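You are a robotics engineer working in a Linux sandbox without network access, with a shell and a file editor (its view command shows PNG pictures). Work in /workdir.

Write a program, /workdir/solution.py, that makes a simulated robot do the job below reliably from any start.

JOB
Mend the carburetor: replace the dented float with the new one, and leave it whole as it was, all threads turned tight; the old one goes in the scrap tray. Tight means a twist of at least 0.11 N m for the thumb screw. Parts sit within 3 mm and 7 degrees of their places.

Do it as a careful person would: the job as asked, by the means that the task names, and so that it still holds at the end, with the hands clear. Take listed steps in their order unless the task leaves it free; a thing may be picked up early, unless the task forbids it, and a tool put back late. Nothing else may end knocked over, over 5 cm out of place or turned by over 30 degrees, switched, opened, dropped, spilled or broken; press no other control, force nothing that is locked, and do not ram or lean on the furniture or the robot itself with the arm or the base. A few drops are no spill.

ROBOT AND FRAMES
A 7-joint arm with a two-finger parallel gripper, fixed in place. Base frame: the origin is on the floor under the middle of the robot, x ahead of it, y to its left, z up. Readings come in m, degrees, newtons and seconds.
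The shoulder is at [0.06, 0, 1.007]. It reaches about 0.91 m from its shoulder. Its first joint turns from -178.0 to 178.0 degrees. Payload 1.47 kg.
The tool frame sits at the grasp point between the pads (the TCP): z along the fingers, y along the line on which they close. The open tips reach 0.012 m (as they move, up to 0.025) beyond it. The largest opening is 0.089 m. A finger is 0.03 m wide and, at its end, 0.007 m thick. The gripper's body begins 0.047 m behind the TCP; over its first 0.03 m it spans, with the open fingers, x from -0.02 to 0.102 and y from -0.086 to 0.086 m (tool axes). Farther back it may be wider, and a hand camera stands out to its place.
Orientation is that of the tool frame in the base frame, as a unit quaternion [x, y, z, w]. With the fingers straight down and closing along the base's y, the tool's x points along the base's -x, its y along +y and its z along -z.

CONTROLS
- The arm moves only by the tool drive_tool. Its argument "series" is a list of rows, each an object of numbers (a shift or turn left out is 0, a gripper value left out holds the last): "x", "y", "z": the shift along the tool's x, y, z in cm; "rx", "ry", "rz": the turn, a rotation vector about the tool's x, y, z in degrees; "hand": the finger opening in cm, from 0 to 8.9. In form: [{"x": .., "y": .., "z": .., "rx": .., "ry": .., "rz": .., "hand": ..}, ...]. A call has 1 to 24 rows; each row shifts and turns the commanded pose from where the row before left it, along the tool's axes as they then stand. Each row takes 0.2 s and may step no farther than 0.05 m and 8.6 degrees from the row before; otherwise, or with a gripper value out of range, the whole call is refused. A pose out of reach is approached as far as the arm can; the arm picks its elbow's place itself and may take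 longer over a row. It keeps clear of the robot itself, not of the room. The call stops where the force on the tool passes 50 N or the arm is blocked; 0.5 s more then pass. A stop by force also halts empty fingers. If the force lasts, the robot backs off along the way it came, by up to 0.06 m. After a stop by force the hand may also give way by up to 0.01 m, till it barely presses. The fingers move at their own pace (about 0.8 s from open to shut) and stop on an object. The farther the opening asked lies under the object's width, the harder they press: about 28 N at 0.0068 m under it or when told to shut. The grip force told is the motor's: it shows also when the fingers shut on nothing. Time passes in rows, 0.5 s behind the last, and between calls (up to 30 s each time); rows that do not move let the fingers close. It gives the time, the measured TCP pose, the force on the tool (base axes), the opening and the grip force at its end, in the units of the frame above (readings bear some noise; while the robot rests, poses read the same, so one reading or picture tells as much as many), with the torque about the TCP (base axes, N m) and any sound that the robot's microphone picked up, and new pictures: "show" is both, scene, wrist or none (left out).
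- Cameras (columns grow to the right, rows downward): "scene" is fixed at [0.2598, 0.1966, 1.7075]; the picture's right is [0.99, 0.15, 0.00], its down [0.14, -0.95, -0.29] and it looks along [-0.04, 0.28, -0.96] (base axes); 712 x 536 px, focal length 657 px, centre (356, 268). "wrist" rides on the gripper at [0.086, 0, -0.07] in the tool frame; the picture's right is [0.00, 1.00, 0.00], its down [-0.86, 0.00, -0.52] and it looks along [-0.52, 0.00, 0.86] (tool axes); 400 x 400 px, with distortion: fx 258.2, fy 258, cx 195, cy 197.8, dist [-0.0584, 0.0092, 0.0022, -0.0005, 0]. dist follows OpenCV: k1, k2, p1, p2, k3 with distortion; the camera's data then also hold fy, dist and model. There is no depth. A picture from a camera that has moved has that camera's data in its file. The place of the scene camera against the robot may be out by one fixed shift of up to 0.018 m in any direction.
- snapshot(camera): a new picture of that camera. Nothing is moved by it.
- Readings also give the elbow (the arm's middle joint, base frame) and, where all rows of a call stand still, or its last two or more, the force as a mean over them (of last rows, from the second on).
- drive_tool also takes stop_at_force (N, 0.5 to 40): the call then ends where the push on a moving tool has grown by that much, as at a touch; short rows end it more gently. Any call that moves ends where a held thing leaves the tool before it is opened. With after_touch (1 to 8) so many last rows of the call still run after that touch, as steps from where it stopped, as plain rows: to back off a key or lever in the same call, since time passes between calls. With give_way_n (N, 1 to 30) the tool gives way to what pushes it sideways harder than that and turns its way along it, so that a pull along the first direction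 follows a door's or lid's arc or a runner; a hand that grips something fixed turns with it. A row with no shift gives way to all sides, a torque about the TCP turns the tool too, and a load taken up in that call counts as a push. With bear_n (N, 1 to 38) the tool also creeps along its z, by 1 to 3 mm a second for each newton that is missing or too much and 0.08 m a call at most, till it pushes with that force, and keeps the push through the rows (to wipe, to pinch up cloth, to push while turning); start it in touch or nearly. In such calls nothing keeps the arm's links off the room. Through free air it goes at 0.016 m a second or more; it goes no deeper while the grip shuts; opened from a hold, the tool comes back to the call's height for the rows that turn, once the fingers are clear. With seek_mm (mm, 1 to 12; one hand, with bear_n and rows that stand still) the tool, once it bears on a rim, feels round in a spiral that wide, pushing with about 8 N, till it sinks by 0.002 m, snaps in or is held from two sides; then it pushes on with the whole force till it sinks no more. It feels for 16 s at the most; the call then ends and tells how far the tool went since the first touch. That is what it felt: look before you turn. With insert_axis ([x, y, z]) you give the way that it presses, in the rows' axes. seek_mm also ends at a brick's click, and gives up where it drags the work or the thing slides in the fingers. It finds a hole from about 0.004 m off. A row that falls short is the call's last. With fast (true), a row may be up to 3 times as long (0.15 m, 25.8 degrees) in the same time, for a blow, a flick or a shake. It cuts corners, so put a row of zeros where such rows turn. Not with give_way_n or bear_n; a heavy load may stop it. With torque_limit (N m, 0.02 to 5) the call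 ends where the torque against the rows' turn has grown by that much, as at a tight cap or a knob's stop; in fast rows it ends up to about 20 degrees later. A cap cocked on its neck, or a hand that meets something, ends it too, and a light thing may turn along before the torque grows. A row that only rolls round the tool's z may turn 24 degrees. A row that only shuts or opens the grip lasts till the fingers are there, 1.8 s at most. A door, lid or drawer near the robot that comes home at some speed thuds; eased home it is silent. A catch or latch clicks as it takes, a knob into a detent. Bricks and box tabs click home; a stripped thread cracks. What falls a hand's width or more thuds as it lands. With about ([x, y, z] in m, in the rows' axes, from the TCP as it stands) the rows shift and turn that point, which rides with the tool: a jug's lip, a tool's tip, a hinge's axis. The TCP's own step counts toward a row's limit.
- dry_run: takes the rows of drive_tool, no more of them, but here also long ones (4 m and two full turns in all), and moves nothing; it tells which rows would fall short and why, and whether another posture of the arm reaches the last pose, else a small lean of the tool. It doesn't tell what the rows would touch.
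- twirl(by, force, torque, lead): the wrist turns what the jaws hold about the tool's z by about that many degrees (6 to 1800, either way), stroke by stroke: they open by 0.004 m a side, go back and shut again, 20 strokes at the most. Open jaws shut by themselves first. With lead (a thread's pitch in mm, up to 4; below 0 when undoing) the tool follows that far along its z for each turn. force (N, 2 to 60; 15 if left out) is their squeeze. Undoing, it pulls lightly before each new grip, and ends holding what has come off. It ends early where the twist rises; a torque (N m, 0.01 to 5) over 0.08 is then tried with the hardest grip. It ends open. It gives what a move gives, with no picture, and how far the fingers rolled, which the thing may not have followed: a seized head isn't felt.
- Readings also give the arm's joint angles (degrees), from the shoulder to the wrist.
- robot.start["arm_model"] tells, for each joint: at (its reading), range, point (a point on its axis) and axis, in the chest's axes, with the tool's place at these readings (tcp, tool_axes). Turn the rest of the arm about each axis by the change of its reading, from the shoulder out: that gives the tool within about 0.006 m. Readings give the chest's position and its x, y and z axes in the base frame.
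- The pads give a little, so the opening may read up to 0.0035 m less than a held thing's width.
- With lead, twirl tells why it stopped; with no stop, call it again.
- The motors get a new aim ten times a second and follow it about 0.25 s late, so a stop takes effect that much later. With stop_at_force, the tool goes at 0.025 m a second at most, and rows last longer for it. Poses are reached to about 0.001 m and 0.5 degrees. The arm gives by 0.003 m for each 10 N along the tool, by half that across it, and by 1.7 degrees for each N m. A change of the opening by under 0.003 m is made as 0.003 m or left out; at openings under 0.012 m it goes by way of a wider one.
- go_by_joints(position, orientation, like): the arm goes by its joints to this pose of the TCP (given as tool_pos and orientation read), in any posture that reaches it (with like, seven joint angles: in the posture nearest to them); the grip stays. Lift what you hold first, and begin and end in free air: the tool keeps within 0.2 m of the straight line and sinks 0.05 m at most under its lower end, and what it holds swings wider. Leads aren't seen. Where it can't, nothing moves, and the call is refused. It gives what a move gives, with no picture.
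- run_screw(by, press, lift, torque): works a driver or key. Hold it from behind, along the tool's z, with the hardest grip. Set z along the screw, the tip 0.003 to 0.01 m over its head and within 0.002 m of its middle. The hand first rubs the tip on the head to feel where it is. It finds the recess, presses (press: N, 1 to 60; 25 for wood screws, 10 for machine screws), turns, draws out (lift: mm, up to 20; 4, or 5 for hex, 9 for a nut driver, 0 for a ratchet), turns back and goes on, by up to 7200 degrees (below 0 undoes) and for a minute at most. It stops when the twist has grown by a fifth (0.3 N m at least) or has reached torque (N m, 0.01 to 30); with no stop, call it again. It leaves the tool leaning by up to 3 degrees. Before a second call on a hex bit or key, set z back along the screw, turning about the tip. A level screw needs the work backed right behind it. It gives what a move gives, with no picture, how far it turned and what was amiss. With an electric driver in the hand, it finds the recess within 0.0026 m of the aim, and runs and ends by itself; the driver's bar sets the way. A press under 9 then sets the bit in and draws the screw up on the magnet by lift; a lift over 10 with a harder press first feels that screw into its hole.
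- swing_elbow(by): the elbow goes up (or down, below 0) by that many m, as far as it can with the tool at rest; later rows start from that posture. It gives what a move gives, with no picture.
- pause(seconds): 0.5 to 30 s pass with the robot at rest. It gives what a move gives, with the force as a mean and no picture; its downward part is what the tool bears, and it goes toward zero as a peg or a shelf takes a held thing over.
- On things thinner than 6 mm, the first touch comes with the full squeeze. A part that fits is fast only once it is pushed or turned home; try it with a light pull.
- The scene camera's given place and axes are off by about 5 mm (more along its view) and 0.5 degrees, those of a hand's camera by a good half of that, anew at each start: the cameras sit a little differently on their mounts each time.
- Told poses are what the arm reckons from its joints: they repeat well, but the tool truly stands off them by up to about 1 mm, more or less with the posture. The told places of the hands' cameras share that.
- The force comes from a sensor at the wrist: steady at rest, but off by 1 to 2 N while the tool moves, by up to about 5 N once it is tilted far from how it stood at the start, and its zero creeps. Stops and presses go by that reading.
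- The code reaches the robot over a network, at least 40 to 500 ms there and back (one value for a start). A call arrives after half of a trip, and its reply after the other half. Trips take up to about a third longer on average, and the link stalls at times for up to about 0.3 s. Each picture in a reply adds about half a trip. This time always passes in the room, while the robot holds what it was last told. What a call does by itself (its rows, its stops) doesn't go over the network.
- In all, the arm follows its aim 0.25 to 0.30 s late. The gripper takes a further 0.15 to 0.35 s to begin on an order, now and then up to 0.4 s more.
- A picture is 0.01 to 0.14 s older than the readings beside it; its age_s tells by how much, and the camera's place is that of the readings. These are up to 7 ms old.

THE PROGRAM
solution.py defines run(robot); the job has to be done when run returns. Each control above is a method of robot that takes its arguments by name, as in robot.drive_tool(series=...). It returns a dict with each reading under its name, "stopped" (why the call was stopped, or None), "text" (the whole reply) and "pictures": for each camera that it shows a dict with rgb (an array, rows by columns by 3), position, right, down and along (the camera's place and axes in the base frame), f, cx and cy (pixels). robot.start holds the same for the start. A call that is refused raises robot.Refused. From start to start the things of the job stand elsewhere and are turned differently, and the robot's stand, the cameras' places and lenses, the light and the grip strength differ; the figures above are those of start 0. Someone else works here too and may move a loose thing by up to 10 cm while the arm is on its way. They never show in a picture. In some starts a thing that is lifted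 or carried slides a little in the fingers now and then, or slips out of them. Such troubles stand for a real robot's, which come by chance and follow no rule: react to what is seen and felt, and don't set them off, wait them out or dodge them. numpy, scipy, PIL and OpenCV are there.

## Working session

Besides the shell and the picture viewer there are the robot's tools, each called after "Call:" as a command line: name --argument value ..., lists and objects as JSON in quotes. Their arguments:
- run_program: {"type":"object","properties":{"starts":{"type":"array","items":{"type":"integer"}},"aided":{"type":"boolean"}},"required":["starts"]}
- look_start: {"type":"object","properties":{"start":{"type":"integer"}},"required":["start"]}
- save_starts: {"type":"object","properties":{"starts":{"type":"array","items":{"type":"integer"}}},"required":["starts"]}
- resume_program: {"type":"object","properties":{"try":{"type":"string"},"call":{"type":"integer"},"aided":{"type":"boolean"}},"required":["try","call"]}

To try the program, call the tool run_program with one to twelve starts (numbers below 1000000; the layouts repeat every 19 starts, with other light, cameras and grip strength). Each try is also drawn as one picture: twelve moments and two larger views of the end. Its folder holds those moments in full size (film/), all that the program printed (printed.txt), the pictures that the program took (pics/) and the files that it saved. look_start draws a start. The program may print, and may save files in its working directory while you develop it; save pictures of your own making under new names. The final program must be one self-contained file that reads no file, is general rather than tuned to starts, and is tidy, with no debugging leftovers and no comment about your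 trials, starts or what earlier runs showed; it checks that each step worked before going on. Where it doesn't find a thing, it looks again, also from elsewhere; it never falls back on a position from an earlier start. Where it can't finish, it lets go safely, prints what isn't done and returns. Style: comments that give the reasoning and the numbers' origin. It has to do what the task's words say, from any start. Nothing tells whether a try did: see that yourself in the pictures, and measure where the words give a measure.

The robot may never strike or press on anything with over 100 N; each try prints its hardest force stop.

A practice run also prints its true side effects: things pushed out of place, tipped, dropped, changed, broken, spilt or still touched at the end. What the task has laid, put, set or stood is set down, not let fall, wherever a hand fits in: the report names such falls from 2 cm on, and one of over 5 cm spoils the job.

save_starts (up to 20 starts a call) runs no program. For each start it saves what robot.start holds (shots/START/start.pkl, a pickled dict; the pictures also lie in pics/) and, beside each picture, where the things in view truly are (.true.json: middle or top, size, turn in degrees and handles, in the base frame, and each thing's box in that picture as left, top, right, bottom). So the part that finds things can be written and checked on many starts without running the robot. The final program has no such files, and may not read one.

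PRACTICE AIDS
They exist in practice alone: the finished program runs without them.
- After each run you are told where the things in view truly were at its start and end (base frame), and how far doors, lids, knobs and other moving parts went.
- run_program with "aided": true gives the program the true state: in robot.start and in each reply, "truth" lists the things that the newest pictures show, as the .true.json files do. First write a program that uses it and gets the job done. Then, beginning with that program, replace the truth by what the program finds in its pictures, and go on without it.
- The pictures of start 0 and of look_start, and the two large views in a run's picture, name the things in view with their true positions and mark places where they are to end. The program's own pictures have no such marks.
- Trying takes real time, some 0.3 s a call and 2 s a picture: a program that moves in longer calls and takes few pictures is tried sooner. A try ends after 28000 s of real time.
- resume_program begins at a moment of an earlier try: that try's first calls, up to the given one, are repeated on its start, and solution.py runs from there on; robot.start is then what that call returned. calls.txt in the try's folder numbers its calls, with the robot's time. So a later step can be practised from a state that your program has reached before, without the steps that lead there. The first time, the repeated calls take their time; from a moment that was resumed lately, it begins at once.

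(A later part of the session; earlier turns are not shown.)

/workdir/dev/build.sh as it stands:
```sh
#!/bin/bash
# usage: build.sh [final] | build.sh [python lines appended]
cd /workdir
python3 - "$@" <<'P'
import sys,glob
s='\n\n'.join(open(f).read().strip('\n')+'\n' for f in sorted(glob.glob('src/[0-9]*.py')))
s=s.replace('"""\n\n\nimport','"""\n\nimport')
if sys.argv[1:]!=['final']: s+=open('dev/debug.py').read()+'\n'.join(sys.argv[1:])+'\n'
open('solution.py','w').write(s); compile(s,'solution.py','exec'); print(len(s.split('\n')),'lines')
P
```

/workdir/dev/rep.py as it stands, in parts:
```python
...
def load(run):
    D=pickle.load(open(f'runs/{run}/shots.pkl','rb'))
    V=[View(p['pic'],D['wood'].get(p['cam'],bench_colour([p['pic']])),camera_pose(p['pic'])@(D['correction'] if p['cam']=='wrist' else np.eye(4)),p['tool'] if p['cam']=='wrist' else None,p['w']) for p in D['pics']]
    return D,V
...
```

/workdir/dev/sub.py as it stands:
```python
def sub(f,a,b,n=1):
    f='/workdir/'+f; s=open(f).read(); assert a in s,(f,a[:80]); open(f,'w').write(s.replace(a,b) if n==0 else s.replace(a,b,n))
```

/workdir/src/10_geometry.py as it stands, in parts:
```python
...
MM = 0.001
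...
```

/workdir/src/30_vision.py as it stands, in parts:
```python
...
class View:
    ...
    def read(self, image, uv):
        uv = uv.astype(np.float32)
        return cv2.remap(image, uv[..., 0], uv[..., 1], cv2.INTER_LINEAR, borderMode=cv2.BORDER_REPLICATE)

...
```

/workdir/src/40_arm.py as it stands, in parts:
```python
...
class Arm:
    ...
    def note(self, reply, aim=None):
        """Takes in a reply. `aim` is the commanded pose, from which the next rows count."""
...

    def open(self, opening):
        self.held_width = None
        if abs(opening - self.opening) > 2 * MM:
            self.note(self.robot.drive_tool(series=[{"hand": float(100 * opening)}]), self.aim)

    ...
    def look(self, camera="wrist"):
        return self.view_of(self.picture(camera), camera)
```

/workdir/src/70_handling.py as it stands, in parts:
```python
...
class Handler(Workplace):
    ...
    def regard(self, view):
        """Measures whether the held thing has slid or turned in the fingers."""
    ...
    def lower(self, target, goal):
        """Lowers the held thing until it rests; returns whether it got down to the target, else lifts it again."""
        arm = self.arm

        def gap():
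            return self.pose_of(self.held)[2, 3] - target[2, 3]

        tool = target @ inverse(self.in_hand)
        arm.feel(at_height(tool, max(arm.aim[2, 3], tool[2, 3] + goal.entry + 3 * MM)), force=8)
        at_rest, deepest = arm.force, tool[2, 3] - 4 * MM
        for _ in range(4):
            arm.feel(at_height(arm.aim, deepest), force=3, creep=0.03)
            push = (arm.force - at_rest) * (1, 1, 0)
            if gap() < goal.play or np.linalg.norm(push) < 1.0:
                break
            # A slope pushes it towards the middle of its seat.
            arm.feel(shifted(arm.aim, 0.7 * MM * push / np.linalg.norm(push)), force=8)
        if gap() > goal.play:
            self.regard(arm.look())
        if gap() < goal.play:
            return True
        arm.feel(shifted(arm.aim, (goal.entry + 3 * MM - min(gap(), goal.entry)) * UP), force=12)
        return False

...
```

```bash
cd /workdir; cat > dev/lg.sh <<'E'
#!/bin/bash
# short log: lg.sh run; drops plain drives and pictures
grep -v "PIC\| drive [0-9]* .*J7 [-0-9.]* *$" /workdir/runs/$1*/log.txt | sed "s/stopped in row [0-9]*: the force on the tool changed.*/TOUCH/; s/thumb screw/screw/g; s/TRUTH-est/T/; s/\.0\b//g; s/{'stop_at_force': \([0-9]*\)}/f\1/; s/  */ /g; s/{'by.*lead': -\?1[^}]*}//" | cut -c1-${W:-190}
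E
W=330 dev/lg.sh 013 | grep -v "search\|> \(bring\|check\|put\|pick\)"
```

```text
 130 0 #### STEP 4 lift out the baffle
 136 538.2 = refit carburetor body True [-0.1 0.1 0 | 0.1 0 0] sup 0.93 seen 0.95 col 0.85 
 136 538.2 = refit baffle True [-0.1 -24.3 6.6 | -0 0 0] sup 0.89 seen 1.00 col 0.88 T [-0.9 0.4 1.2] yaw -0 tilt 0 
 136 538.2 = plan baffle Parking grip [0 0 18.1 | 90 0 180] cost 0+1 tool [-0.1 -24.3 24.7 | 90 -0 -180] open 0.034 -> Parking 
 139 542.7 = confirm baffle True [-0.1 -24.3 6.6 | -0 0 0] d [ 0.1 -0.5 0. ] 0.1 sup 0.86 seen 0.90 col 0.68 T [-1. 0.7 1.2] yaw -0 tilt 0
 142 545.8 = confirm baffle True [0 -24.5 6.6 | 0 0 0] d [-0.3 0.2 0. ] 0.2 sup 0.75 seen 0.65 col 0.40 T [-0.9 0.6 1.2] yaw -0 tilt 0
 148 552.8 = regard [-0.3 0 19.2 | 90 0 -180] taken [-0.3 0 19.2 | 90 0 -180] (0.76 [0.3 1. 0.3] 0) (0.76 [0.3 1.1 0.3] 0.1) T [0.1 1.1 0.7] yaw -0 tilt 0 
 150 556.1 = regard [-0.3 0 19.2 | 90 0 -180] taken [-0.3 0 19.2 | 90 0 -180] (0.76 [0.5 0.8 0.1] -0) (0.76 [0.5 0.8 0.1] -0.1) T [0.1 1.3 1.3] yaw -0 tilt 0 
 152 559.4 drive 9 f3 [-140.4 -129.1 -83.6 | 90.1 0.1 -179.9] F [0.3, -0.1, 1.1] w 0.0221 J7 12.7 TOUCH
 152 559.4 = lower Parking True gap 0.2 target [-140 -130 -103 | 0 0 0] 
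 158 569.6 = refit baffle True [-139.1 -128.8 -102.4 | 0.2 0 -0] sup 0.96 seen 0.97 col 0.82 T [-1.1 0.3 1.2] yaw -0 tilt 0 
 158 569.6 #### STEP 5 put the dented float in the tray
 164 579.6 = refit carburetor body True [0.2 0.3 -0 | -0 0 0] sup 0.91 seen 0.83 col 0.80 
 164 579.6 = refit dented float True [0.1 -33.8 -19.2 | 0.1 0 0] sup 0.82 seen 0.94 col 0.83 T [-1.1 0.4 1. ] yaw -0 tilt 0 
 164 579.6 > locate scrap tray
 170 590.6 = recognise scrap tray [-189.8 99.7 -115 | -179.4 0 0] sup 0.79 seen 0.82 col 0.71 cpu 1
 170 590.6 = plan dented float Bin grip [0 3 15.9 | 90 0 180] cost 0+9 tool [0.1 -30.8 -3.3 | 90.1 -0 -180] open 0.047 -> Bin cpu 0.8
 173 596.3 = confirm dented float True [0.1 -33.8 -19.2 | 0.1 0 0] d [-0.1 -0.4 0. ] 0.1 sup 0.81 seen 0.78 col 0.68 T [-1. 0.6 1. ] yaw -0 tilt 0
 176 600.8 = confirm dented float True [0 -34 -19.2 | 0.2 0 0] d [-0.4 -0.3 0. ] 1.3 sup 0.84 seen 0.50 col 0.45 T [-0.7 0.7 1. ] yaw -0 tilt 0
 183 612 = regard [-3.1 0 17 | 90 0 -180] taken [-3.1 0 17 | 90 0 -180] (0.89 [-0.2 0.3 0.3] 0) (0.83 [0. 0.4 0.1] 1.4) T [-0.9 0.9 1.5] yaw 32 tilt 0 
 183 612 = confirm scrap tray True [-189.8 99.7 -115 | -179.4 0 0] d [ 0.9 -1.4 -0. ] 0.5 sup 0.74 seen 0.70 col 0.55 T [-3.4 -1.4 0.8] yaw -0 tilt 0
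 185 616.3 = regard [-3.1 0 17 | 90 0 -180] taken [-3.1 0 17 | 90 0 -180] (0.69 [-0.3 0.6 -0.6] 0) (0.68 [-0.1 0.7 -0.7] 1.6) T [-0.3 0.9 2. ] yaw 31 tilt 0 
 185 616.3 = confirm scrap tray True [-189.3 99 -115 | -179.6 0 0] d [ 0.6 -0.8 -0. ] 0 sup 0.56 seen 0.74 col 0.64 T [-3.4 -1.4 0.8] yaw -0 tilt 0
 187 619.8 drive 9 f3 [-190.5 101.3 -84.4 | 121.3 0.1 179.9] F [0.2, -0.5, 1.1] w 0.042 J7 -28.6 TOUCH
 187 619.8 = lower Bin True gap -0.7 target [-189.3 99 -100.7 | 31.3 0 -0] 
 193 631.5 = refit scrap tray True [-192.8 99.3 -115 | -179.6 0 0] sup 0.83 seen 0.81 col 0.59 T [ 0.1 -1.7 0.8] yaw -0 tilt 0 
 193 631.5 = refit dented float True [-188.4 99.1 -101.4 | 31.2 0 -0] sup 0.83 seen 1.00 col 0.74 T [-0.9 0.9 1.2] yaw 31 tilt 0 
 193 631.5 #### STEP 6 fit the new float
 193 631.5 > locate new float
 201 646.6 = recognise new float [148.6 29.8 -104.7 | -90.9 -0 0] sup 0.85 seen 1.00 col 0.90 cpu 8.8
 201 646.6 = plan new float Seat grip [0 3 15.9 | 90 0 180] cost 0+3 tool [151.6 29.7 -88.8 | -0.9 -0 180] open 0.054 -> Seat cpu 0.7
 203 657.3 = confirm new float True [148.6 29.8 -104.7 | -90.9 -0 0] d [-0.4 -0.1 -0. ] 0.5 sup 0.83 seen 1.00 col 0.94 T [-0.9 0.3 0.5] yaw -92 tilt 0
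 206 661.3 = confirm new float True [148.4 29.7 -104.7 | -91.1 -0 0] d [-0.1 -0.1 -0. ] 0.6 sup 0.57 seen 1.00 col 0.92 T [-0.9 0.3 0.5] yaw -92 tilt 0
 212 671.5 = regard [-3.3 0 15.8 | 90 0 -180] taken [-3.3 0 15.8 | 90 0 -180] (0.54 [-0.2 0.8 0.3] 0) (0.78 [0. 0.2 0.1] 2.6) T [-0.4 -0.7 0.6] yaw -0 tilt 0 
 214 674 = regard [-3.3 0 15.8 | 90 0 -180] taken [-3.3 0 15.8 | 90 0 -180] (0.55 [-0.1 0.4 0.1] 0) (0.67 [-0. 0.6 -0. ] 2.1) T [0.1 0.2 1.3] yaw -0 tilt 0 
 216 678.5 drive 16 f3 [0.1 -29.3 -2.9 | 90 0 -179.9] F [0.4, -0.4, 0.9] w 0.042 J7 15 TOUCH
 216 678.5 = lower Seat True gap 0.5 target [0.1 -33.3 -19.2 | -0 0 0] 
 222 688.5 = refit new float True [-0.6 -34.3 -19.6 | -1.2 10.9 1.4] sup 0.71 seen 1.00 col 0.90 T [0.4 0.9 1.2] yaw -0 tilt 0 
 222 688.5 !! plan new float Seat Trouble there is no room to take the new float
 222 688.5 > recover new float
 222 688.5 > locate new float
 228 701.3 = recognise new float [0.6 -34.1 -18.6 | -0 -0 -0] sup 0.73 seen 1.00 col 0.93 cpu 6.6
 228 701.3 #### STEP 7 put the baffle back
 228 701.3 = plan baffle Seat grip [0 0 18.1 | 90 0 180] cost 0+1 tool [-139.1 -128.8 -84.9 | 90.2 0 -180] open 0.034 -> Seat 
 232 713.8 = confirm baffle True [-139.1 -128.8 -103 | 0.2 0 -0] d [-0.4 -0.5 0. ] 0.1 sup 0.89 seen 1.00 col 0.50 T [-0.9 0.6 1.8] yaw -0 tilt 0
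 235 717.8 = confirm baffle True [-139.3 -129.1 -103 | 0.3 0 -0] d [ 0. -0.1 0. ] 0.1 sup 0.74 seen 0.65 col 0.15 T [-0.9 0.6 0.8] yaw -0 tilt 0
 240 725.8 = regard [-0.3 0 19 | 90 0 -180] taken [-0.3 0 19 | 90 0 -180] (0.73 [0.3 1. 0. ] 0) (0.71 [ 0.2 1. -0. ] 1.1) T [-0.4 1.3 1.7] yaw -0 tilt 0 
 242 727.6 = regard [-0.3 0 19 | 90 0 -180] taken [-0.3 0 19 | 90 0 -180] (0.71 [0.3 0.4 0.3] 0) (0.68 [0.3 0.4 0.5] -0.1) T [0. 0.8 1.5] yaw -0 tilt 0 
 244 731.1 drive 14 f3 [-0.2 -23.5 30 | 89.8 0.1 180] F [0.1, -0.2, 0.6] w 0.0221 J7 19.6 TOUCH
 245 731.1 = regard [-0.3 0 19 | 90 0 -180] taken [-0.3 0 19 | 90 0 -180] (0.82 [ 0.3 0.5 -0.2] 0) (0.77 [ 0.2 0.5 -0.3] 1.1) T [0.2 1. 1.8] yaw -0 tilt 0 
 246 732.6 = lower Seat False gap 9.1 target [0.1 -23.7 6.6 | -0 0 0] 
 248 735 drive 11 f3 [-0.1 -22.2 31.1 | 90.2 0.1 -180] F [0.4, -0.3, 0.8] w 0.0221 J7 19 TOUCH
 249 735 = regard [-0.3 0 19 | 90 0 -180] taken [-0.3 0 19 | 90 0 -180] (0.77 [ 0.1 1. -0.3] 0) (0.75 [ 0.1 1. -0.3] 0.8) T [0.1 0.7 1.7] yaw -0 tilt 0 
 250 736.2 = lower Seat False gap 8.8 target [0.1 -22.7 6.6 | -0 0 0] 
 252 738.8 drive 11 f3 [0.2 -23.7 30.2 | 89.7 -0.5 179.9] F [0, 0.1, 0.6] w 0.0221 J7 19.6 TOUCH
 253 738.8 = regard [-0.3 0 19 | 90 0 -180] taken [-0.3 0 19 | 90 0 -180] (0.76 [0.2 0.8 0.1] 0) (0.76 [0.1 0.8 0. ] 1.2) T [-0.2 1. 1.6] yaw -0 tilt 0 
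 254 740.2 = lower Seat False gap 9.1 target [0.1 -24.7 6.6 | -0 0 0] 
 256 742.8 drive 11 f3 [1.1 -23.7 30.9 | 90.3 0.1 179.9] F [-0.1, 0.3, 1.1] w 0.0221 J7 18.6 TOUCH
 257 742.8 = regard [-0.3 0 19 | 90 0 -180] taken [-0.3 0 19 | 90 0 -180] (0.74 [ 0.2 0.7 -0.1] -0) (0.73 [0.3 0.7 0.1] -1.4) T [-0.1 1.2 0.9] yaw -0 tilt 0 
 258 744 = lower Seat False gap 8.7 target [1.1 -23.7 6.6 | -0 0 0] 
 260 746.7 drive 11 f3 [-1 -23.5 29.8 | 89.8 0.1 180] F [-0.3, 0, 0.3] w 0.0221 J7 19.1 TOUCH
 261 746.7 = regard [-0.3 0 19 | 90 0 -180] taken [-0.3 0 19 | 90 0 -180] (0.76 [0.2 1.1 0.2] 0) (0.74 [0.2 1. 0.1] 1.2) T [0. 1. 1.] yaw -0 tilt 0 
 262 748.1 = lower Seat False gap 8.4 target [-0.9 -23.7 6.6 | -0 0 0] 
 264 750.7 drive 11 f3 [1.6 -22.4 30.9 | 90.2 0 180] F [-0.1, -0.5, 0.8] w 0.0221 J7 18.3 TOUCH
 265 750.7 = regard [-0.3 0 19 | 90 0 -180] taken [-0.3 0 19 | 90 0 -180] (0.76 [ 0.2 0.8 -0.2] 0) (0.77 [ 0.2 0.8 -0.2] 1.1) T [-0.6 0.9 0.9] yaw -0 tilt 0 
 266 751.8 = lower Seat False gap 8.9 target [1.3 -22.5 6.6 | -0 0 0] 
 268 755.3 drive 11 f3 [-1.4 -24.4 25.3 | 89.7 0.1 180] F [0.3, -0.4, 0.9] w 0.0221 J7 18.9 TOUCH
 268 755.3 = lower Seat True gap -0.3 target [-1.1 -24.9 6.6 | -0 0 0] 
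 274 765 = refit baffle True [-0.1 -23.6 7.3 | -0.2 0.2 -1.1] sup 0.93 seen 1.00 col 0.90 T [-0.9 -0.2 0.5] yaw -0 tilt 0 
 274 765 #### STEP 8 put the air horn back
 274 765 = plan air horn Seat grip [0 31 39.6 | 0 0 180] cost 0+2 tool [246 -63.1 -75.4 | 0.2 -0 -180] open 0.06 -> Seat 
 277 769.2 = confirm air horn True [246.1 -94.1 -115 | 0.2 -0 0] d [-1.1 -0.1 -0. ] 0.1 sup 0.94 seen 0.92 col 0.86 T [-0.7 0.8 1.5] yaw -0 tilt 0
 280 772.6 = confirm air horn True [245.6 -94.2 -115 | 0.1 0 0] d [-0.8 -0. 0. ] 0.1 sup 0.81 seen 0.88 col 0.73 T [-0.4 0.8 1.5] yaw -0 tilt 0
 285 781.8 = regard [0.3 31 39.9 | 0 0 180] taken [0.3 31 39.9 | 0 0 180] (0.91 [ 0.7 0.3 -0.7] 0) (0.77 [-0.3 0.3 -0.4] -0.3) T [-0.6 -0.4 1.8] yaw -0 tilt 0 
 287 783.9 = regard [0.3 31 39.9 | 0 0 180] taken [0.3 31 39.9 | 0 0 180] (0.96 [ 0.8 0.3 -0.7] 0) (0.94 [ 0.9 0.3 -0.7] 0.1) T [-0.4 0.5 1.8] yaw -0 tilt 0 
 289 787.8 drive 15 f3 [-0.6 31 44.2 | -0.3 0.2 180] F [0.1, 0.4, -3.9] w 0.048 J7 78.7 TOUCH
 290 787.8 = regard [0.3 31 39.9 | 0 0 180] taken [0.3 31 39.9 | 0 0 180] (0.80 [ 0.9 0.1 -0.5] -0) (0.88 [-0.3 0. -0.4] -0.4) T [-0.5 0.2 2.2] yaw -0 tilt 0 
 291 789.3 = lower Seat False gap 11 target [0.2 0.3 -0 | -0 0 0] 
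 293 792 drive 12 f3 [-0.3 32.2 45.9 | 0.3 -0.2 179.7] F [-0.1, 0.3, -2.7] w 0.048 J7 78.4 TOUCH
 294 792 = regard [0.3 31 39.9 | 0 0 180] taken [0.3 31 39.9 | 0 0 180] (0.89 [ 0.6 0.1 -0.7] 0) (0.85 [-0.3 0.1 -0.5] -0.4) T [-0.2 0.1 1.3] yaw -0 tilt 0 
 295 793.3 = lower Seat False gap 10.2 target [0.2 1.3 -0 | -0 0 0] 
 297 796 drive 12 f3 [-0.9 31 44.6 | -0 0.2 180] F [1.1, 0.7, -3.9] w 0.048 J7 78.6 TOUCH
 299 797.9 drive 8 f3 [-0.5 31 45.6 | -0.1 0.1 -179.8] F [0.4, -0.3, -3.4] w 0.048 J7 78.9 TOUCH
 300 797.9 = regard [0.3 31 39.9 | 0 0 180] taken [0.3 31 39.9 | 0 0 180] (0.97 [ 1. -0.1 -0.5] 0) (0.84 [-0.2 -0.1 -0. ] -0.5) T [-0.7 0.1 1.9] yaw -0 tilt 0 
 301 799.4 = lower Seat False gap 10 target [0.2 -0.7 -0 | -0 0 0] 
 303 802.1 drive 12 f3 [0.1 31.1 46.1 | -0 -0.2 179.9] F [0.1, 0.9, -2.6] w 0.048 J7 78.9 TOUCH
 305 804.2 drive 9 f3 [-0.6 31.4 45.5 | -0 -0.2 179.9] F [-0.1, 0.7, -2.8] w 0.048 J7 78.9 TOUCH
 307 806.3 drive 9 f3 [-0.8 31.6 45.6 | -0.1 -0.2 179.9] F [0.3, 0, -3.1] w 0.048 J7 79.2 TOUCH
 308 806.3 = regard [0.3 31 39.9 | 0 0 180] taken [0.3 31 39.9 | 0 0 180] (0.98 [ 0.7 -0. -0.7] 0) (0.97 [ 0.8 -0.1 -0.7] 0.1) T [-0.5 -0.4 1.7] yaw -0 tilt 0 
 309 807.9 = lower Seat False gap 9.5 target [1.2 0.3 -0 | -0 0 0] 
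 311 811.6 drive 12 f3 [-0.9 31 39.6 | -0.1 0.2 180] F [-0.2, -0.4, -2.1] w 0.048 J7 78.1 TOUCH
 311 811.6 = lower Seat True gap -0.3 target [-0.8 0.3 -0 | -0 0 0] 
 317 820.5 = refit air horn True [0.3 0.3 -0.1 | 0 -0.1 0.5] sup 0.89 seen 0.98 col 0.88 T [-1.2 0.1 1.5] yaw -0 tilt 0 
 317 820.5 #### STEP 9 tighten the first screw
 317 820.5 = plan screw Seat grip [0 0 17.1 | 0 0 180] cost 0+1 tool [192.7 93.9 -67.9 | 75 0 180] open 0.032 -> Seat 
 321 826.9 = confirm screw True [192.7 93.9 -85 | 75 0 -0] d [ 0.6 0.3 -0. ] 4.3 sup 0.89 seen 0.86 col 0.95 T [-0.8 -0.2 0.8] yaw -149 tilt 0
 324 830 = confirm screw True [193 94 -85 | 75 0 -0] d [ 0.4 -0.2 0. ] 7.3 sup 0.91 seen 0.77 col 0.98 T [-1. -0.2 0.8] yaw -149 tilt 0
 329 838.1 = regard [0.2 0 15.1 | 0 -0 180] taken [0.3 0 16.7 | 0 0 180] (0.84 [-0. 0.7 -1.6] -0) (0.89 [-0. 0.7 -1.5] -0.8) T [ 98.1 133.8 -138.4] yaw 165 tilt 0 
 331 839.7 = regard [0.3 0 16.7 | 0 0 180] taken [0.3 0 16.7 | 0 0 180] (0.81 [-0. 0.7 -1.4] 0) (0.83 [-0. 0.7 -1.6] 2.7) T [ 98. 133.8 -121.1] yaw 165 tilt 0 
 333 843.8 drive 14 f3 [48.9 -39.6 40.5 | 74.8 0.1 179.9] F [0.1, 0.4, 1] w 0.0192 J7 22.5 TOUCH
 333 843.8 = lower Seat True gap -0.7 target [50.1 -39.8 24.5 | 75 -0 0] 
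 333 843.8 > screw_in screw Seat
 334 907.1 twirl 0  [49.1 -40.2 37.2 | -75.1 -0 180] F [-0.1, 0.1, 0.7] w 0.0288 J7 148.1 {'ft_torque': [0.01, 0, 0.01], 'grip_force': 0.1, 'fingers rolled': 1050, 'strokes': 7}
 335 969 twirl 0  [48.9 -39.8 34.7 | -85.5 -0.7 -179.8] F [0, 0.1, 0.3] w 0.0288 J7 157.8 {'ft_torque': [0.01, 0.01, 0.01], 'grip_force': 0.1, 'fingers rolled': 910, 'strokes': 6}
 336 1002.8 twirl 0  [48.7 -39.7 34.1 | 125 0.6 -179.9] F [-0.1, 0.1, 0.4] w 0.0288 J7 -50.9 the twist at the wrist rose to the torque asked for {'ft_torque': [0.01, 0, 0.01], 'grip_force': 0.1, 'fingers rolled': 206, 'strokes': 4}
 338 1006 #### STEP 10 tighten the second screw
 338 1006 = plan screw Seat grip [0 0 17.1 | 0 0 180] cost 0+0 tool [148.3 93.9 -67.9 | 60.2 0 180] open 0.032 -> Seat 
 342 1010.6 = confirm screw True [148.3 93.9 -85 | 60.2 0 -0] d [ 1.5 -0.1 -0. ] 0.1 sup 0.86 seen 0.86 col 0.95 T [-0.8 0. 0.8] yaw 165 tilt 0
 345 1013.7 = confirm screw True [149.1 93.8 -85 | 60.2 0 -0] d [ 0.8 -0.1 0. ] 1.5 sup 0.95 seen 0.76 col 0.98 T [-1.2 0.1 0.8] yaw 165 tilt 0
 351 1023.1 = regard [0.1 0 15.1 | -0 -0 180] taken [0.1 0 16.9 | 0 0 180] (0.94 [-0.1 0.5 -1.8] -0) (0.94 [-0. 0.6 -1.7] -0.8) T [ 98.8 -0. -35.2] yaw -160 tilt 0 
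 353 1024.8 = regard [0.1 0 15.3 | -0 -0 180] taken [0.1 0 16.9 | 0 0 180] (0.86 [-0. 0.6 -1.6] -0) (0.86 [-0. 0.7 -1.9] 3) T [ 98.8 -0.3 -19.5] yaw -160 tilt 0 
 355 1028 drive 15 f3 [-49.9 -39.5 46.6 | 90 -0.1 -179.8] F [-0.3, 0.1, 0.2] w 0.0192 J7 -2.2 TOUCH
 356 1028 = regard [0.1 0 16.9 | 0 0 180] taken [0.1 0 16.9 | 0 0 180] (0.90 [-0. 0.6 -1.5] -0) (0.81 [-0.1 0.5 -1.4] -1.2) T [ 99. -0.6 -10.9] yaw -160 tilt 0 
 357 1029.2 = lower Seat False gap 11.1 target [-49.9 -39.7 24.5 | 90 -0 0] 
 359 1032.8 drive 13 f3 [-50.9 -39.3 40.9 | 90.1 0.5 179.8] F [0.9, 2.9, -1] w 0.0192 J7 -1.8 TOUCH
 359 1032.8 = lower Seat True gap -0.5 target [-49.9 -38.7 24.5 | 90 -0 0] 
 359 1032.8 > screw_in screw Seat
 360 1097.6 twirl 0  [-51 -39.5 38.2 | -70.5 -0.3 179.8] F [-0.1, 0.4, 0.7] w 0.0293 J7 154.5 {'ft_torque': [-0.04, -0.01, 0], 'grip_force': 0, 'fingers rolled': 1060, 'strokes': 7}
 361 1159.5 twirl 0  [-50.9 -39.4 35.7 | -70.8 -0.5 179.3] F [0, 0.3, 0.5] w 0.0293 J7 154.3 {'ft_torque': [-0.02, 0.01, 0], 'grip_force': 0, 'fingers rolled': 900, 'strokes': 6}
 362 1193.8 twirl 0  [-51.4 -39.1 34.1 | 138.5 -0.1 -179.7] F [0.1, 0, 0.5] w 0.0293 J7 -50.7 the twist at the wrist rose to the torque asked for {'ft_torque': [0.02, 0.02, 0.01], 'grip_force': 0.1, 'fingers rolled': 206, 'strokes': 4}
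```

View /workdir/runs/013_start1/film.png

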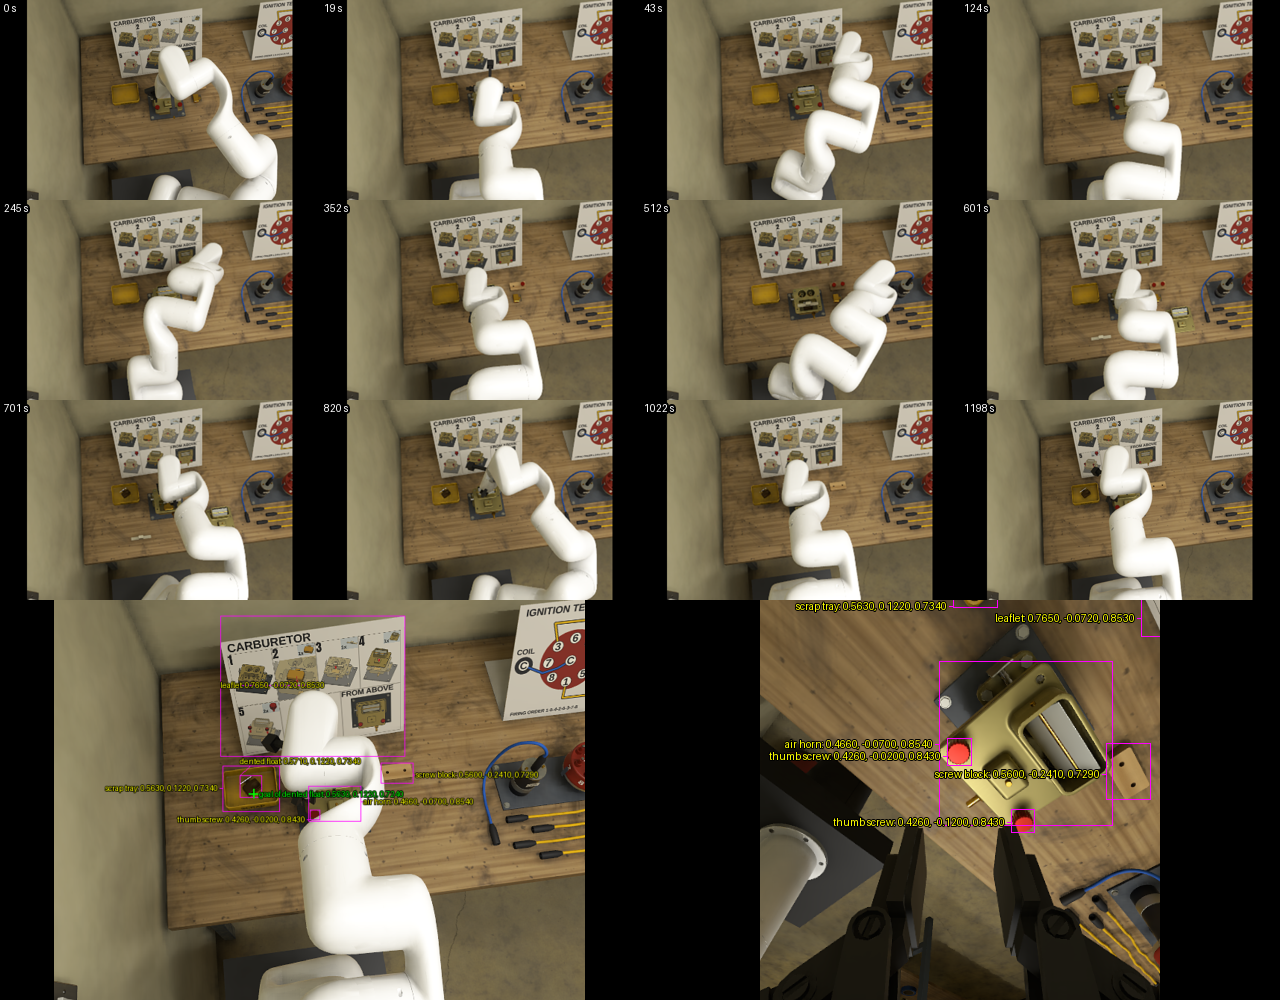

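```bash
cd /workdir; head -3 runs/013_start1/calls.txt; sed -n '226,230p' runs/013_start1/calls.txt; python3 -c "
import pickle;print(pickle.load(open('runs/013_start1/state7.pkl','rb'))['n'])"; grep -h -B1 "twirl" runs/010_start1/log.txt | cut -c1-125; grep -h "refit thumb" runs/010_start1/log.txt | head -3 | cut -c1-130
python3 - <<'E'
exec(open('dev/sub.py').read())
f='src/40_arm.py'
sub(f,'''    def open(self, opening):''','''    def seek(self, radius):
        """Feels round on a rim, pushing lightly, until the held part sinks in."""
        self.note(self.robot.drive_tool(series=[{"x": 0.0}] * 2, bear_n=8, seek_mm=radius / MM))

    def open(self, opening):''')
f='src/70_handling.py'
sub(f,'''        if gap() > goal.play:
            self.regard(arm.look())
''','''        if gap() > goal.play:
            self.regard(arm.look())
        if gap() > goal.play and isinstance(goal, Seat):
            arm.seek(3 * MM)
            print(arm.reply["text"][:400])
''')
E
dev/build.sh "RESUME='/workdir/runs/013_start1/state7.pkl'" "LAST=9"
```

```text
1 1.3 s drive_tool
2 5.3 s go_by_joints
3 5.4 s snapshot
226 696.8 s snapshot
227 701.3 s drive_tool
228 701.3 s snapshot
229 709.4 s drive_tool
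230 712.4 s drive_tool
228
  36   58.1     > unscrew thumb screw
  37  123.0       twirl 0 {'by': -1800, 'force': 30, 'lead': -1.0} [49.1 -40.1 37.1 | -140.4 0.2 179.4] F [0.2, -0.2, 0.2] w 
  38  197.5       twirl 0 {'by': -1800, 'force': 30, 'lead': -1.0} [48.5 -40.5 39.0 | -130.4 -0.5 179.6] F [-0.1, -0.3, 0.4] 
  39  228.8       twirl 0 {'by': -1800, 'force': 30, 'lead': -1.0} [49.1 -40.3 45.3 | -130.2 -0.7 -179.9] F [0.4, -0.1, 0.2] 
--
  63  270.6     > unscrew thumb screw
  64  335.6       twirl 0 {'by': -1800, 'force': 30, 'lead': -1.0} [-51.1 -39.5 37.3 | -120.0 0.0 -179.5] F [0.0, -0.4, 0.9] 
  65  410.2       twirl 0 {'by': -1800, 'force': 30, 'lead': -1.0} [-51.2 -39.5 39.4 | -109.8 0.6 -179.8] F [-0.2, -0.3, 0.2]
  66  441.2       twirl 0 {'by': -1800, 'force': 30, 'lead': -1.0} [-51.5 -39.2 44.8 | -109.8 0.6 -179.9] F [0.2, -0.2, 0.4] 
  32   54.4     = refit thumb screw True [50.0 -40.0 18.0 | -166.9 0.0 0.0] sup 0.76 seen 0.89 TRUTH-est [-1.2 -0.1  0.6] yaw -0 t
  35   56.6     = refit thumb screw True [49.9 -40.4 18.0 | -142.2 -0.0 -0.0] sup 0.89 seen 0.76 TRUTH-est [-1.1  0.3  0.6] yaw -0
  56  262.4     = refit thumb screw True [193.6 93.6 -85.8 | -112.9 -0.0 0.0] sup 0.61 seen 1.00 TRUTH-est [-1.1  0.5  1.5] yaw -1
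1688 lines
```

Call:
resume_program --try "013_start1" --call 228 --aided true

```text
start 1: the program ran to its end; ended at 769 s after 44 calls; force stops 0; side effects: none; picture: runs/014_start1/film.png
truly, at the start (base frame, m): new float middle [0.496, -0.225, 0.73], turned 178.0 degrees; air horn middle [0.466, -0.07, 0.854], turned -90.0 degrees; thumb screw middle [0.426, -0.02, 0.843], turned -90.0 degrees; thumb screw middle [0.426, -0.12, 0.843], turned -90.0 degrees; scrap top [0.563, 0.122, 0.724], turned -90.0 degrees; screw block middle [0.56, -0.24, 0.729], turned -90.0 degrees; scrap tray middle [0.563, 0.122, 0.734], turned -90.0 degrees; leaflet middle [0.765, -0.072, 0.853], turned -87.0 degrees
truly, at the end (base frame, m): air horn middle [0.466, -0.07, 0.854], turned -90.0 degrees; thumb screw middle [0.56, -0.219, 0.74], turned 75.0 degrees; thumb screw middle [0.56, -0.263, 0.74], turned 121.0 degrees; dented float middle [0.571, 0.122, 0.734], turned -59.0 degrees; scrap top [0.563, 0.122, 0.724], turned -90.0 degrees; screw block middle [0.56, -0.24, 0.729], turned -90.0 degrees; scrap tray middle [0.563, 0.122, 0.734], turned -90.0 degrees; leaflet middle [0.765, -0.072, 0.853], turned -87.0 degrees
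```

```bash
cd /workdir; cat runs/014_start1/printed.txt | cut -c1-500; W=400 dev/lg.sh 014 | grep -v "search\|> \(bring\|check\|put\|pick\)\|confirm"
```

```text
 228 0 #### STEP 7 put the baffle back
 228 0 = plan baffle Seat grip [0 0 18.1 | 90 0 180] cost 0+1 tool [-139.1 -128.8 -84.9 | 90.2 0 -180] open 0.034 -> Seat 
 240 719.5 = regard [-0.2 0 19 | 90 0 -180] taken [-0.2 0 19 | 90 0 -180] (0.69 [ 0.1 1. -0.4] 0) (0.67 [ 0.1 1. -0.5] 0.7) T [-0.1 0.9 1.8] yaw -0 tilt 0 
 242 721.2 = regard [-0.2 0 19 | 90 0 -180] taken [-0.2 0 19 | 90 0 -180] (0.70 [ 0.1 0.7 -0.3] 0) (0.71 [ 0.1 0.7 -0.4] 1) T [0.1 1.3 1.7] yaw -0 tilt 0 
 244 725.5 drive 14 f3 [-0.3 -23.6 25.4 | 89.7 0 180] F [0.1, 0, 0.7] w 0.0221 J7 19.5 TOUCH
 244 725.5 = lower Seat True gap -0.2 target [0.1 -23.7 6.6 | -0 0 0] 
 250 735.1 = refit baffle True [1 -23 6.6 | -0.2 0.4 -1.1] sup 0.93 seen 1.00 col 0.90 T [-0.9 0.2 1.2] yaw -0 tilt 0 
 250 735.1 #### STEP 8 put the air horn back
 250 735.1 = plan air horn Seat grip [0 31 39.6 | 0 0 180] cost 0+2 tool [246 -63.1 -75.4 | 0.2 -0 -180] open 0.06 -> Seat 
 261 751.9 = regard [-0.3 31 40.2 | 0 0 180] taken [-0.3 31 40.2 | 0 0 180] (0.78 [ 0.4 0.1 -0.9] -0) (0.75 [-0.4 0.1 -0.6] -0.4) T [-1.3 -0.2 1.6] yaw -0 tilt 0 
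 263 754 = regard [-0.3 31 40.2 | 0 0 180] taken [-0.3 31 40.2 | 0 0 180] (0.82 [ 0.3 -0. -1.1] -0) (0.81 [-0.1 -0. -1.1] -0.2) T [-0.5 0.1 1.6] yaw -0 tilt 0 
 265 758.8 drive 15 f3 [-0.1 31.6 40 | 0 0.2 180] F [0.1, -0.2, -2.7] w 0.048 J7 77.7 TOUCH
 265 758.8 = lower Seat True gap -0.2 target [0.2 0.3 -0 | -0 0 0] 
 271 767.6 = refit air horn True [0.3 0.6 -0.2 | 0.1 -0.1 0.4] sup 0.91 seen 0.98 col 0.89 T [-1.2 -0.2 1.7] yaw -0 tilt 0 
```

```bash
cd /workdir; dev/build.sh "RESUME='/workdir/runs/013_start1/state7.pkl'" "LAST=10" "SEARCH[0]=(0.0012,0.0012)"
```

```text
1689 lines
```

Call:
resume_program --try "013_start1" --call 228 --aided true

```text
start 1: the program ran to its end; ended at 964 s after 71 calls; force stops 0; side effects: none; picture: runs/015_start1/film.png
truly, at the start (base frame, m): new float middle [0.496, -0.225, 0.73], turned 178.0 degrees; air horn middle [0.466, -0.07, 0.854], turned -90.0 degrees; thumb screw middle [0.426, -0.02, 0.843], turned -90.0 degrees; thumb screw middle [0.426, -0.12, 0.843], turned -90.0 degrees; scrap top [0.563, 0.122, 0.724], turned -90.0 degrees; screw block middle [0.56, -0.24, 0.729], turned -90.0 degrees; scrap tray middle [0.563, 0.122, 0.734], turned -90.0 degrees; leaflet middle [0.765, -0.072, 0.853], turned -87.0 degrees
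truly, at the end (base frame, m): air horn middle [0.466, -0.07, 0.854], turned -90.0 degrees; thumb screw middle [0.56, -0.219, 0.74], turned 75.0 degrees; thumb screw middle [0.426, -0.12, 0.843], turned 109.0 degrees; dented float middle [0.571, 0.122, 0.734], turned -59.0 degrees; scrap top [0.563, 0.122, 0.724], turned -90.0 degrees; screw block middle [0.56, -0.24, 0.729], turned -90.0 degrees; leaflet middle [0.765, -0.072, 0.853], turned -87.0 degrees; scrap tray middle [0.563, 0.122, 0.734], turned -90.0 degrees; coil lead middle [0.492, -0.474, 0.816]; lead boot middle [0.368, -0.445, 0.729], turned -91.0 degrees; lead boot middle [0.482, -0.54, 0.865], turned -90.0 degrees
clock: 729.4
tool_pos: [0.4414, -0.0692, 0.8598]
orientation: [1.0, -0.003, 0.002, 0.0]
contact_force: [-0.1, -0.3, 1.1]
mean force: [-0.83, -0.12, 7.52]
ft_torque: [0.07, 0.03, 0.02]
grip_width: 0.0221
grip_force: 27.9
joint angles: [69.9, -30.5, -78.5, 140.8, -38.7, 52.7, 19.4]
elbow: [0.0599, -0.149, 1.265]
joints allow a turn about the tool's z of: [180.0, -210.0]
the tool went since the first
clock: 764.1
tool_pos: [0.4968, -0.0708, 0.8737]
orientation: [0.708, -0.706, 0.001, 0.001]
contact_force: [-0.7, -0.2, -0.9]
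mean force: [-1.99, 0.94, 2.59]
ft_torque: [-0.07, -0.22, -0.03]
grip_width: 0.048
grip_force: 27.6
joint angles: [43.1, 3.5, -52.6, 130.9, 3.6, 47.0, 78.0]
elbow: [0.1249, 0.0041, 1.2971]
joints allow a turn about the tool's z of: [140.0, -250.0]
the tool went since the fi
clock: 799.8
tool_pos: [0.4266, -0.1201, 0.8749]
orientation: [0.992, -0.129, -0.003, 0.0]
contact_force: [-0.3, 0.4, 1.2]
mean force: [-1.95, 2.07, 6.27]
ft_torque: [0.07, -0.01, 0.0]
grip_width: 0.0196
grip_force: 28.2
joint angles: [57.5, -28.2, -73.3, 140.2, -34.0, 54.1, 22.8]
elbow: [0.0349, -0.1329, 1.2721]
joints allow a turn about the tool's z of: [170.0, -220.0]
the tool went since the fi
```

```bash
cd /workdir; cat runs/015_start1/printed.txt | cut -c1-500; W=420 dev/lg.sh 015 | grep -v "search\|> \(bring\|check\|put\|pick\)\|confirm"
```

```text
clock: 729.4
tool_pos: [0.4414, -0.0692, 0.8598]
orientation: [1.0, -0.003, 0.002, 0.0]
contact_force: [-0.1, -0.3, 1.1]
mean force: [-0.83, -0.12, 7.52]
ft_torque: [0.07, 0.03, 0.02]
grip_width: 0.0221
grip_force: 27.9
joint angles: [69.9, -30.5, -78.5, 140.8, -38.7, 52.7, 19.4]
elbow: [0.0599, -0.149, 1.265]
joints allow a turn about the tool's z of: [180.0, -210.0]
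the tool went since the first
clock: 764.1
tool_pos: [0.4968, -0.0708, 0.8737]
orientation: [0.708, -0.706, 0.001, 0.001]
contact_force: [-0.7, -0.2, -0.9]
mean force: [-1.99, 0.94, 2.59]
ft_torque: [-0.07, -0.22, -0.03]
grip_width: 0.048
grip_force: 27.6
joint angles: [43.1, 3.5, -52.6, 130.9, 3.6, 47.0, 78.0]
elbow: [0.1249, 0.0041, 1.2971]
joints allow a turn about the tool's z of: [140.0, -250.0]
the tool went since the fi
clock: 799.8
tool_pos: [0.4266, -0.1201, 0.8749]
orientation: [0.992, -0.129, -0.003, 0.0]
contact_force: [-0.3, 0.4, 1.2]
mean force: [-1.95, 2.07, 6.27]
ft_torque: [0.07, -0.01, 0.0]
grip_width: 0.0196
grip_force: 28.2
joint angles: [57.5, -28.2, -73.3, 140.2, -34.0, 54.1, 22.8]
elbow: [0.0349, -0.1329, 1.2721]
joints allow a turn about the tool's z of: [170.0, -220.0]
the tool went since the fi
 228 0 #### STEP 7 put the baffle back
 228 0 = plan baffle Seat grip [0 0 18.1 | 90 0 180] cost 0+1 tool [-139.1 -128.8 -84.9 | 90.2 0 -180] open 0.034 -> Seat 
 240 719.6 = regard [-0.7 0 19.1 | 90 0 -180] taken [-0.7 0 19.1 | 90 0 -180] (0.74 [ 0.4 1.2 -0. ] 0) (0.72 [ 0.3 1.1 -0.1] 1.1) T [0. 0.9 1.5] yaw -0 tilt 0 
 242 721.3 = regard [-0.7 0 19.1 | 90 0 -180] taken [-0.7 0 19.1 | 90 0 -180] (0.70 [0.4 0.6 0.3] 0) (0.65 [0.3 0.6 0.7] -0.8) T [-0.3 1. 1.5] yaw -0 tilt 0 
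 244 724.5 drive 14 f3 [1 -21.9 30.9 | 89.8 0.1 -179.9] F [0.1, -0.3, 1.5] w 0.0221 J7 19 TOUCH
 245 724.5 = regard [-0.7 0 19.1 | 90 0 -180] taken [-0.7 0 19.1 | 90 0 -180] (0.77 [0.5 0.7 0. ] 0) (0.78 [ 0.4 0.8 -0.2] 1.9) T [0. 0.9 2. ] yaw -0 tilt 0 
 246 729.4 drive 2 {'bear_n': 8, 'seek_mm': 3} [-1.8 -24.4 25.6 | 89.5 -0.2 -180] F [-0.1, -0.3, 1.1] w 0.0221 J7 19.4 stopped in row 2: it sank and bears again, or is held from two sides; the commanded pose i {'the tool went since the first touch': [-0.0035, 0.0027, -0.0055], 'stopped in row 2': 'it sank and bears again, or is held from two sides; the commanded pose is now the measured one'}
 246 729.4 = lower Seat True gap -0.1 target [1.3 -22.5 6.6 | -0 0 0] 
 252 738.9 = refit baffle True [-0.4 -23.6 7.3 | -0.3 0.2 -1] sup 0.92 seen 1.00 col 0.91 T [-1.6 -0.2 0.5] yaw -0 tilt 0 
 252 738.9 #### STEP 8 put the air horn back
 252 738.9 = plan air horn Seat grip [0 31 39.6 | 0 0 180] cost 0+2 tool [246 -63.1 -75.4 | 0.2 -0 -180] open 0.06 -> Seat 
 263 755.6 = regard [-0.4 31 39.7 | 0 0 180] taken [-0.4 31 39.7 | 0 0 180] (0.93 [ 0.7 0.1 -0.9] -0) (0.81 [ 0. 0.1 -0.7] -0.5) T [-1.1 0.3 1.9] yaw -0 tilt 0 
 265 757.6 = regard [-0.4 31 39.7 | 0 0 180] taken [-0.4 31 39.7 | 0 0 180] (0.94 [ 1. 0.2 -0.6] -0) (0.95 [ 0.8 0.2 -0.6] -0.2) T [-0.2 -0.2 1.5] yaw -0 tilt 0 
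 267 760.9 drive 15 f3 [1.3 32.3 46.4 | -0.3 -0 179.8] F [-0.3, 0.3, -2] w 0.048 J7 78.4 TOUCH
 268 760.9 = regard [-0.4 31 39.7 | 0 0 180] taken [-0.4 31 39.7 | 0 0 180] (0.89 [ 0.6 -0.2 -0.4] -0) (0.80 [-0.1 -0.2 -0.3] -0.6) T [-0.7 -0. 1.6] yaw -0 tilt 0 
 269 764.1 drive 2 {'bear_n': 8, 'seek_mm': 3} [-0.1 31 39.5 | 0 -0.2 180] F [-0.7, -0.2, -0.9] w 0.048 J7 78 stopped in row 2: it sank and bears again, or is held from two sides; the commanded pose i {'the tool went since the first touch': [-0.0015, 0.0009, -0.0063], 'stopped in row 2': 'it sank and bears again, or is held from two sides; the commanded pose is now the measured one'}
 269 764.1 = lower Seat True gap -0.1 target [1.4 1.5 -0 | -0 0 0] 
 275 772.9 = refit air horn True [0.4 0.1 0.2 | 0.2 0 0.5] sup 0.89 seen 0.99 col 0.89 T [-1.4 0.2 1.3] yaw -0 tilt 0 
 275 772.9 #### STEP 9 tighten the first screw
 275 772.9 = plan screw Seat grip [0 0 17.1 | 0 0 180] cost 0+1 tool [192.7 93.9 -67.9 | 75 0 180] open 0.032 -> Seat 
 287 791.8 = regard [0.5 0 17.3 | 0 0 180] taken [0.5 0 17.3 | 0 0 180] (0.91 [-0.1 0.5 -1.4] -0) (0.91 [-0. 0.5 -1.4] -0.7) T [ 0.1 -0.4 1.8] yaw -149 tilt 0 
 289 793.5 = regard [0.5 0 17.3 | 0 0 180] taken [0.5 0 17.3 | 0 0 180] (0.81 [-0. 0.7 -1.2] 0) (0.81 [-0. 0.7 -1.3] 1.4) T [-0.1 -0.4 1.4] yaw -149 tilt 0 
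 291 796.8 drive 15 f3 [50.7 -38.8 48.2 | 74.9 -0.1 179.9] F [0, 0, 0.9] w 0.0192 J7 23.3 TOUCH
 292 796.8 = regard [0.5 0 17.3 | 0 0 180] taken [0.5 0 17.3 | 0 0 180] (0.68 [-0. 0.4 -1.6] -0) (0.65 [-0. 0.3 -1.6] 0) T [ 0.1 -0.7 1.9] yaw -149 tilt 0 
 293 799.8 drive 2 {'bear_n': 8, 'seek_mm': 3} [49.1 -39.3 40.7 | 75.1 0.3 180] F [-0.3, 0.4, 1.2] w 0.0196 J7 22.8 stopped in row 2: it sank and bears again, or is held from two sides; the commanded pose i {'the tool went since the first touch': [-0.0006, 0.0019, -0.0075], 'stopped in row 2': 'it sank and bears again, or is held from two sides; the commanded pose is now the measured one'}
 293 799.8 = lower Seat True gap -1.1 target [51.3 -38.6 24.5 | 75 -0 0] 
 293 799.8 > screw_in screw Seat
 294 862.8 twirl 0  [49.1 -39.6 38 | -74.9 0.8 179.9] F [-0.1, 0.1, 0.8] w 0.0293 J7 147.3 {'ft_torque': [0, -0.01, 0.02], 'grip_force': 0, 'fingers rolled': 1050, 'strokes': 7}
 295 926.1 twirl 0  [49.2 -40 35.5 | -85.3 0.6 179.8] F [0.1, -0.5, 0.8] w 0.0293 J7 156.3 {'ft_torque': [0.08, 0.02, 0], 'grip_force': 0.1, 'fingers rolled': 910, 'strokes': 6}
 296 960 twirl 0  [49.5 -40.4 35.2 | 123.2 -0.3 -180] F [0, -0.1, 0.4] w 0.0293 J7 -49.8 the twist at the wrist rose to the torque asked for {'ft_torque': [0.04, 0.02, 0.01], 'grip_force': 0.1, 'fingers rolled': 205, 'strokes': 4}
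```

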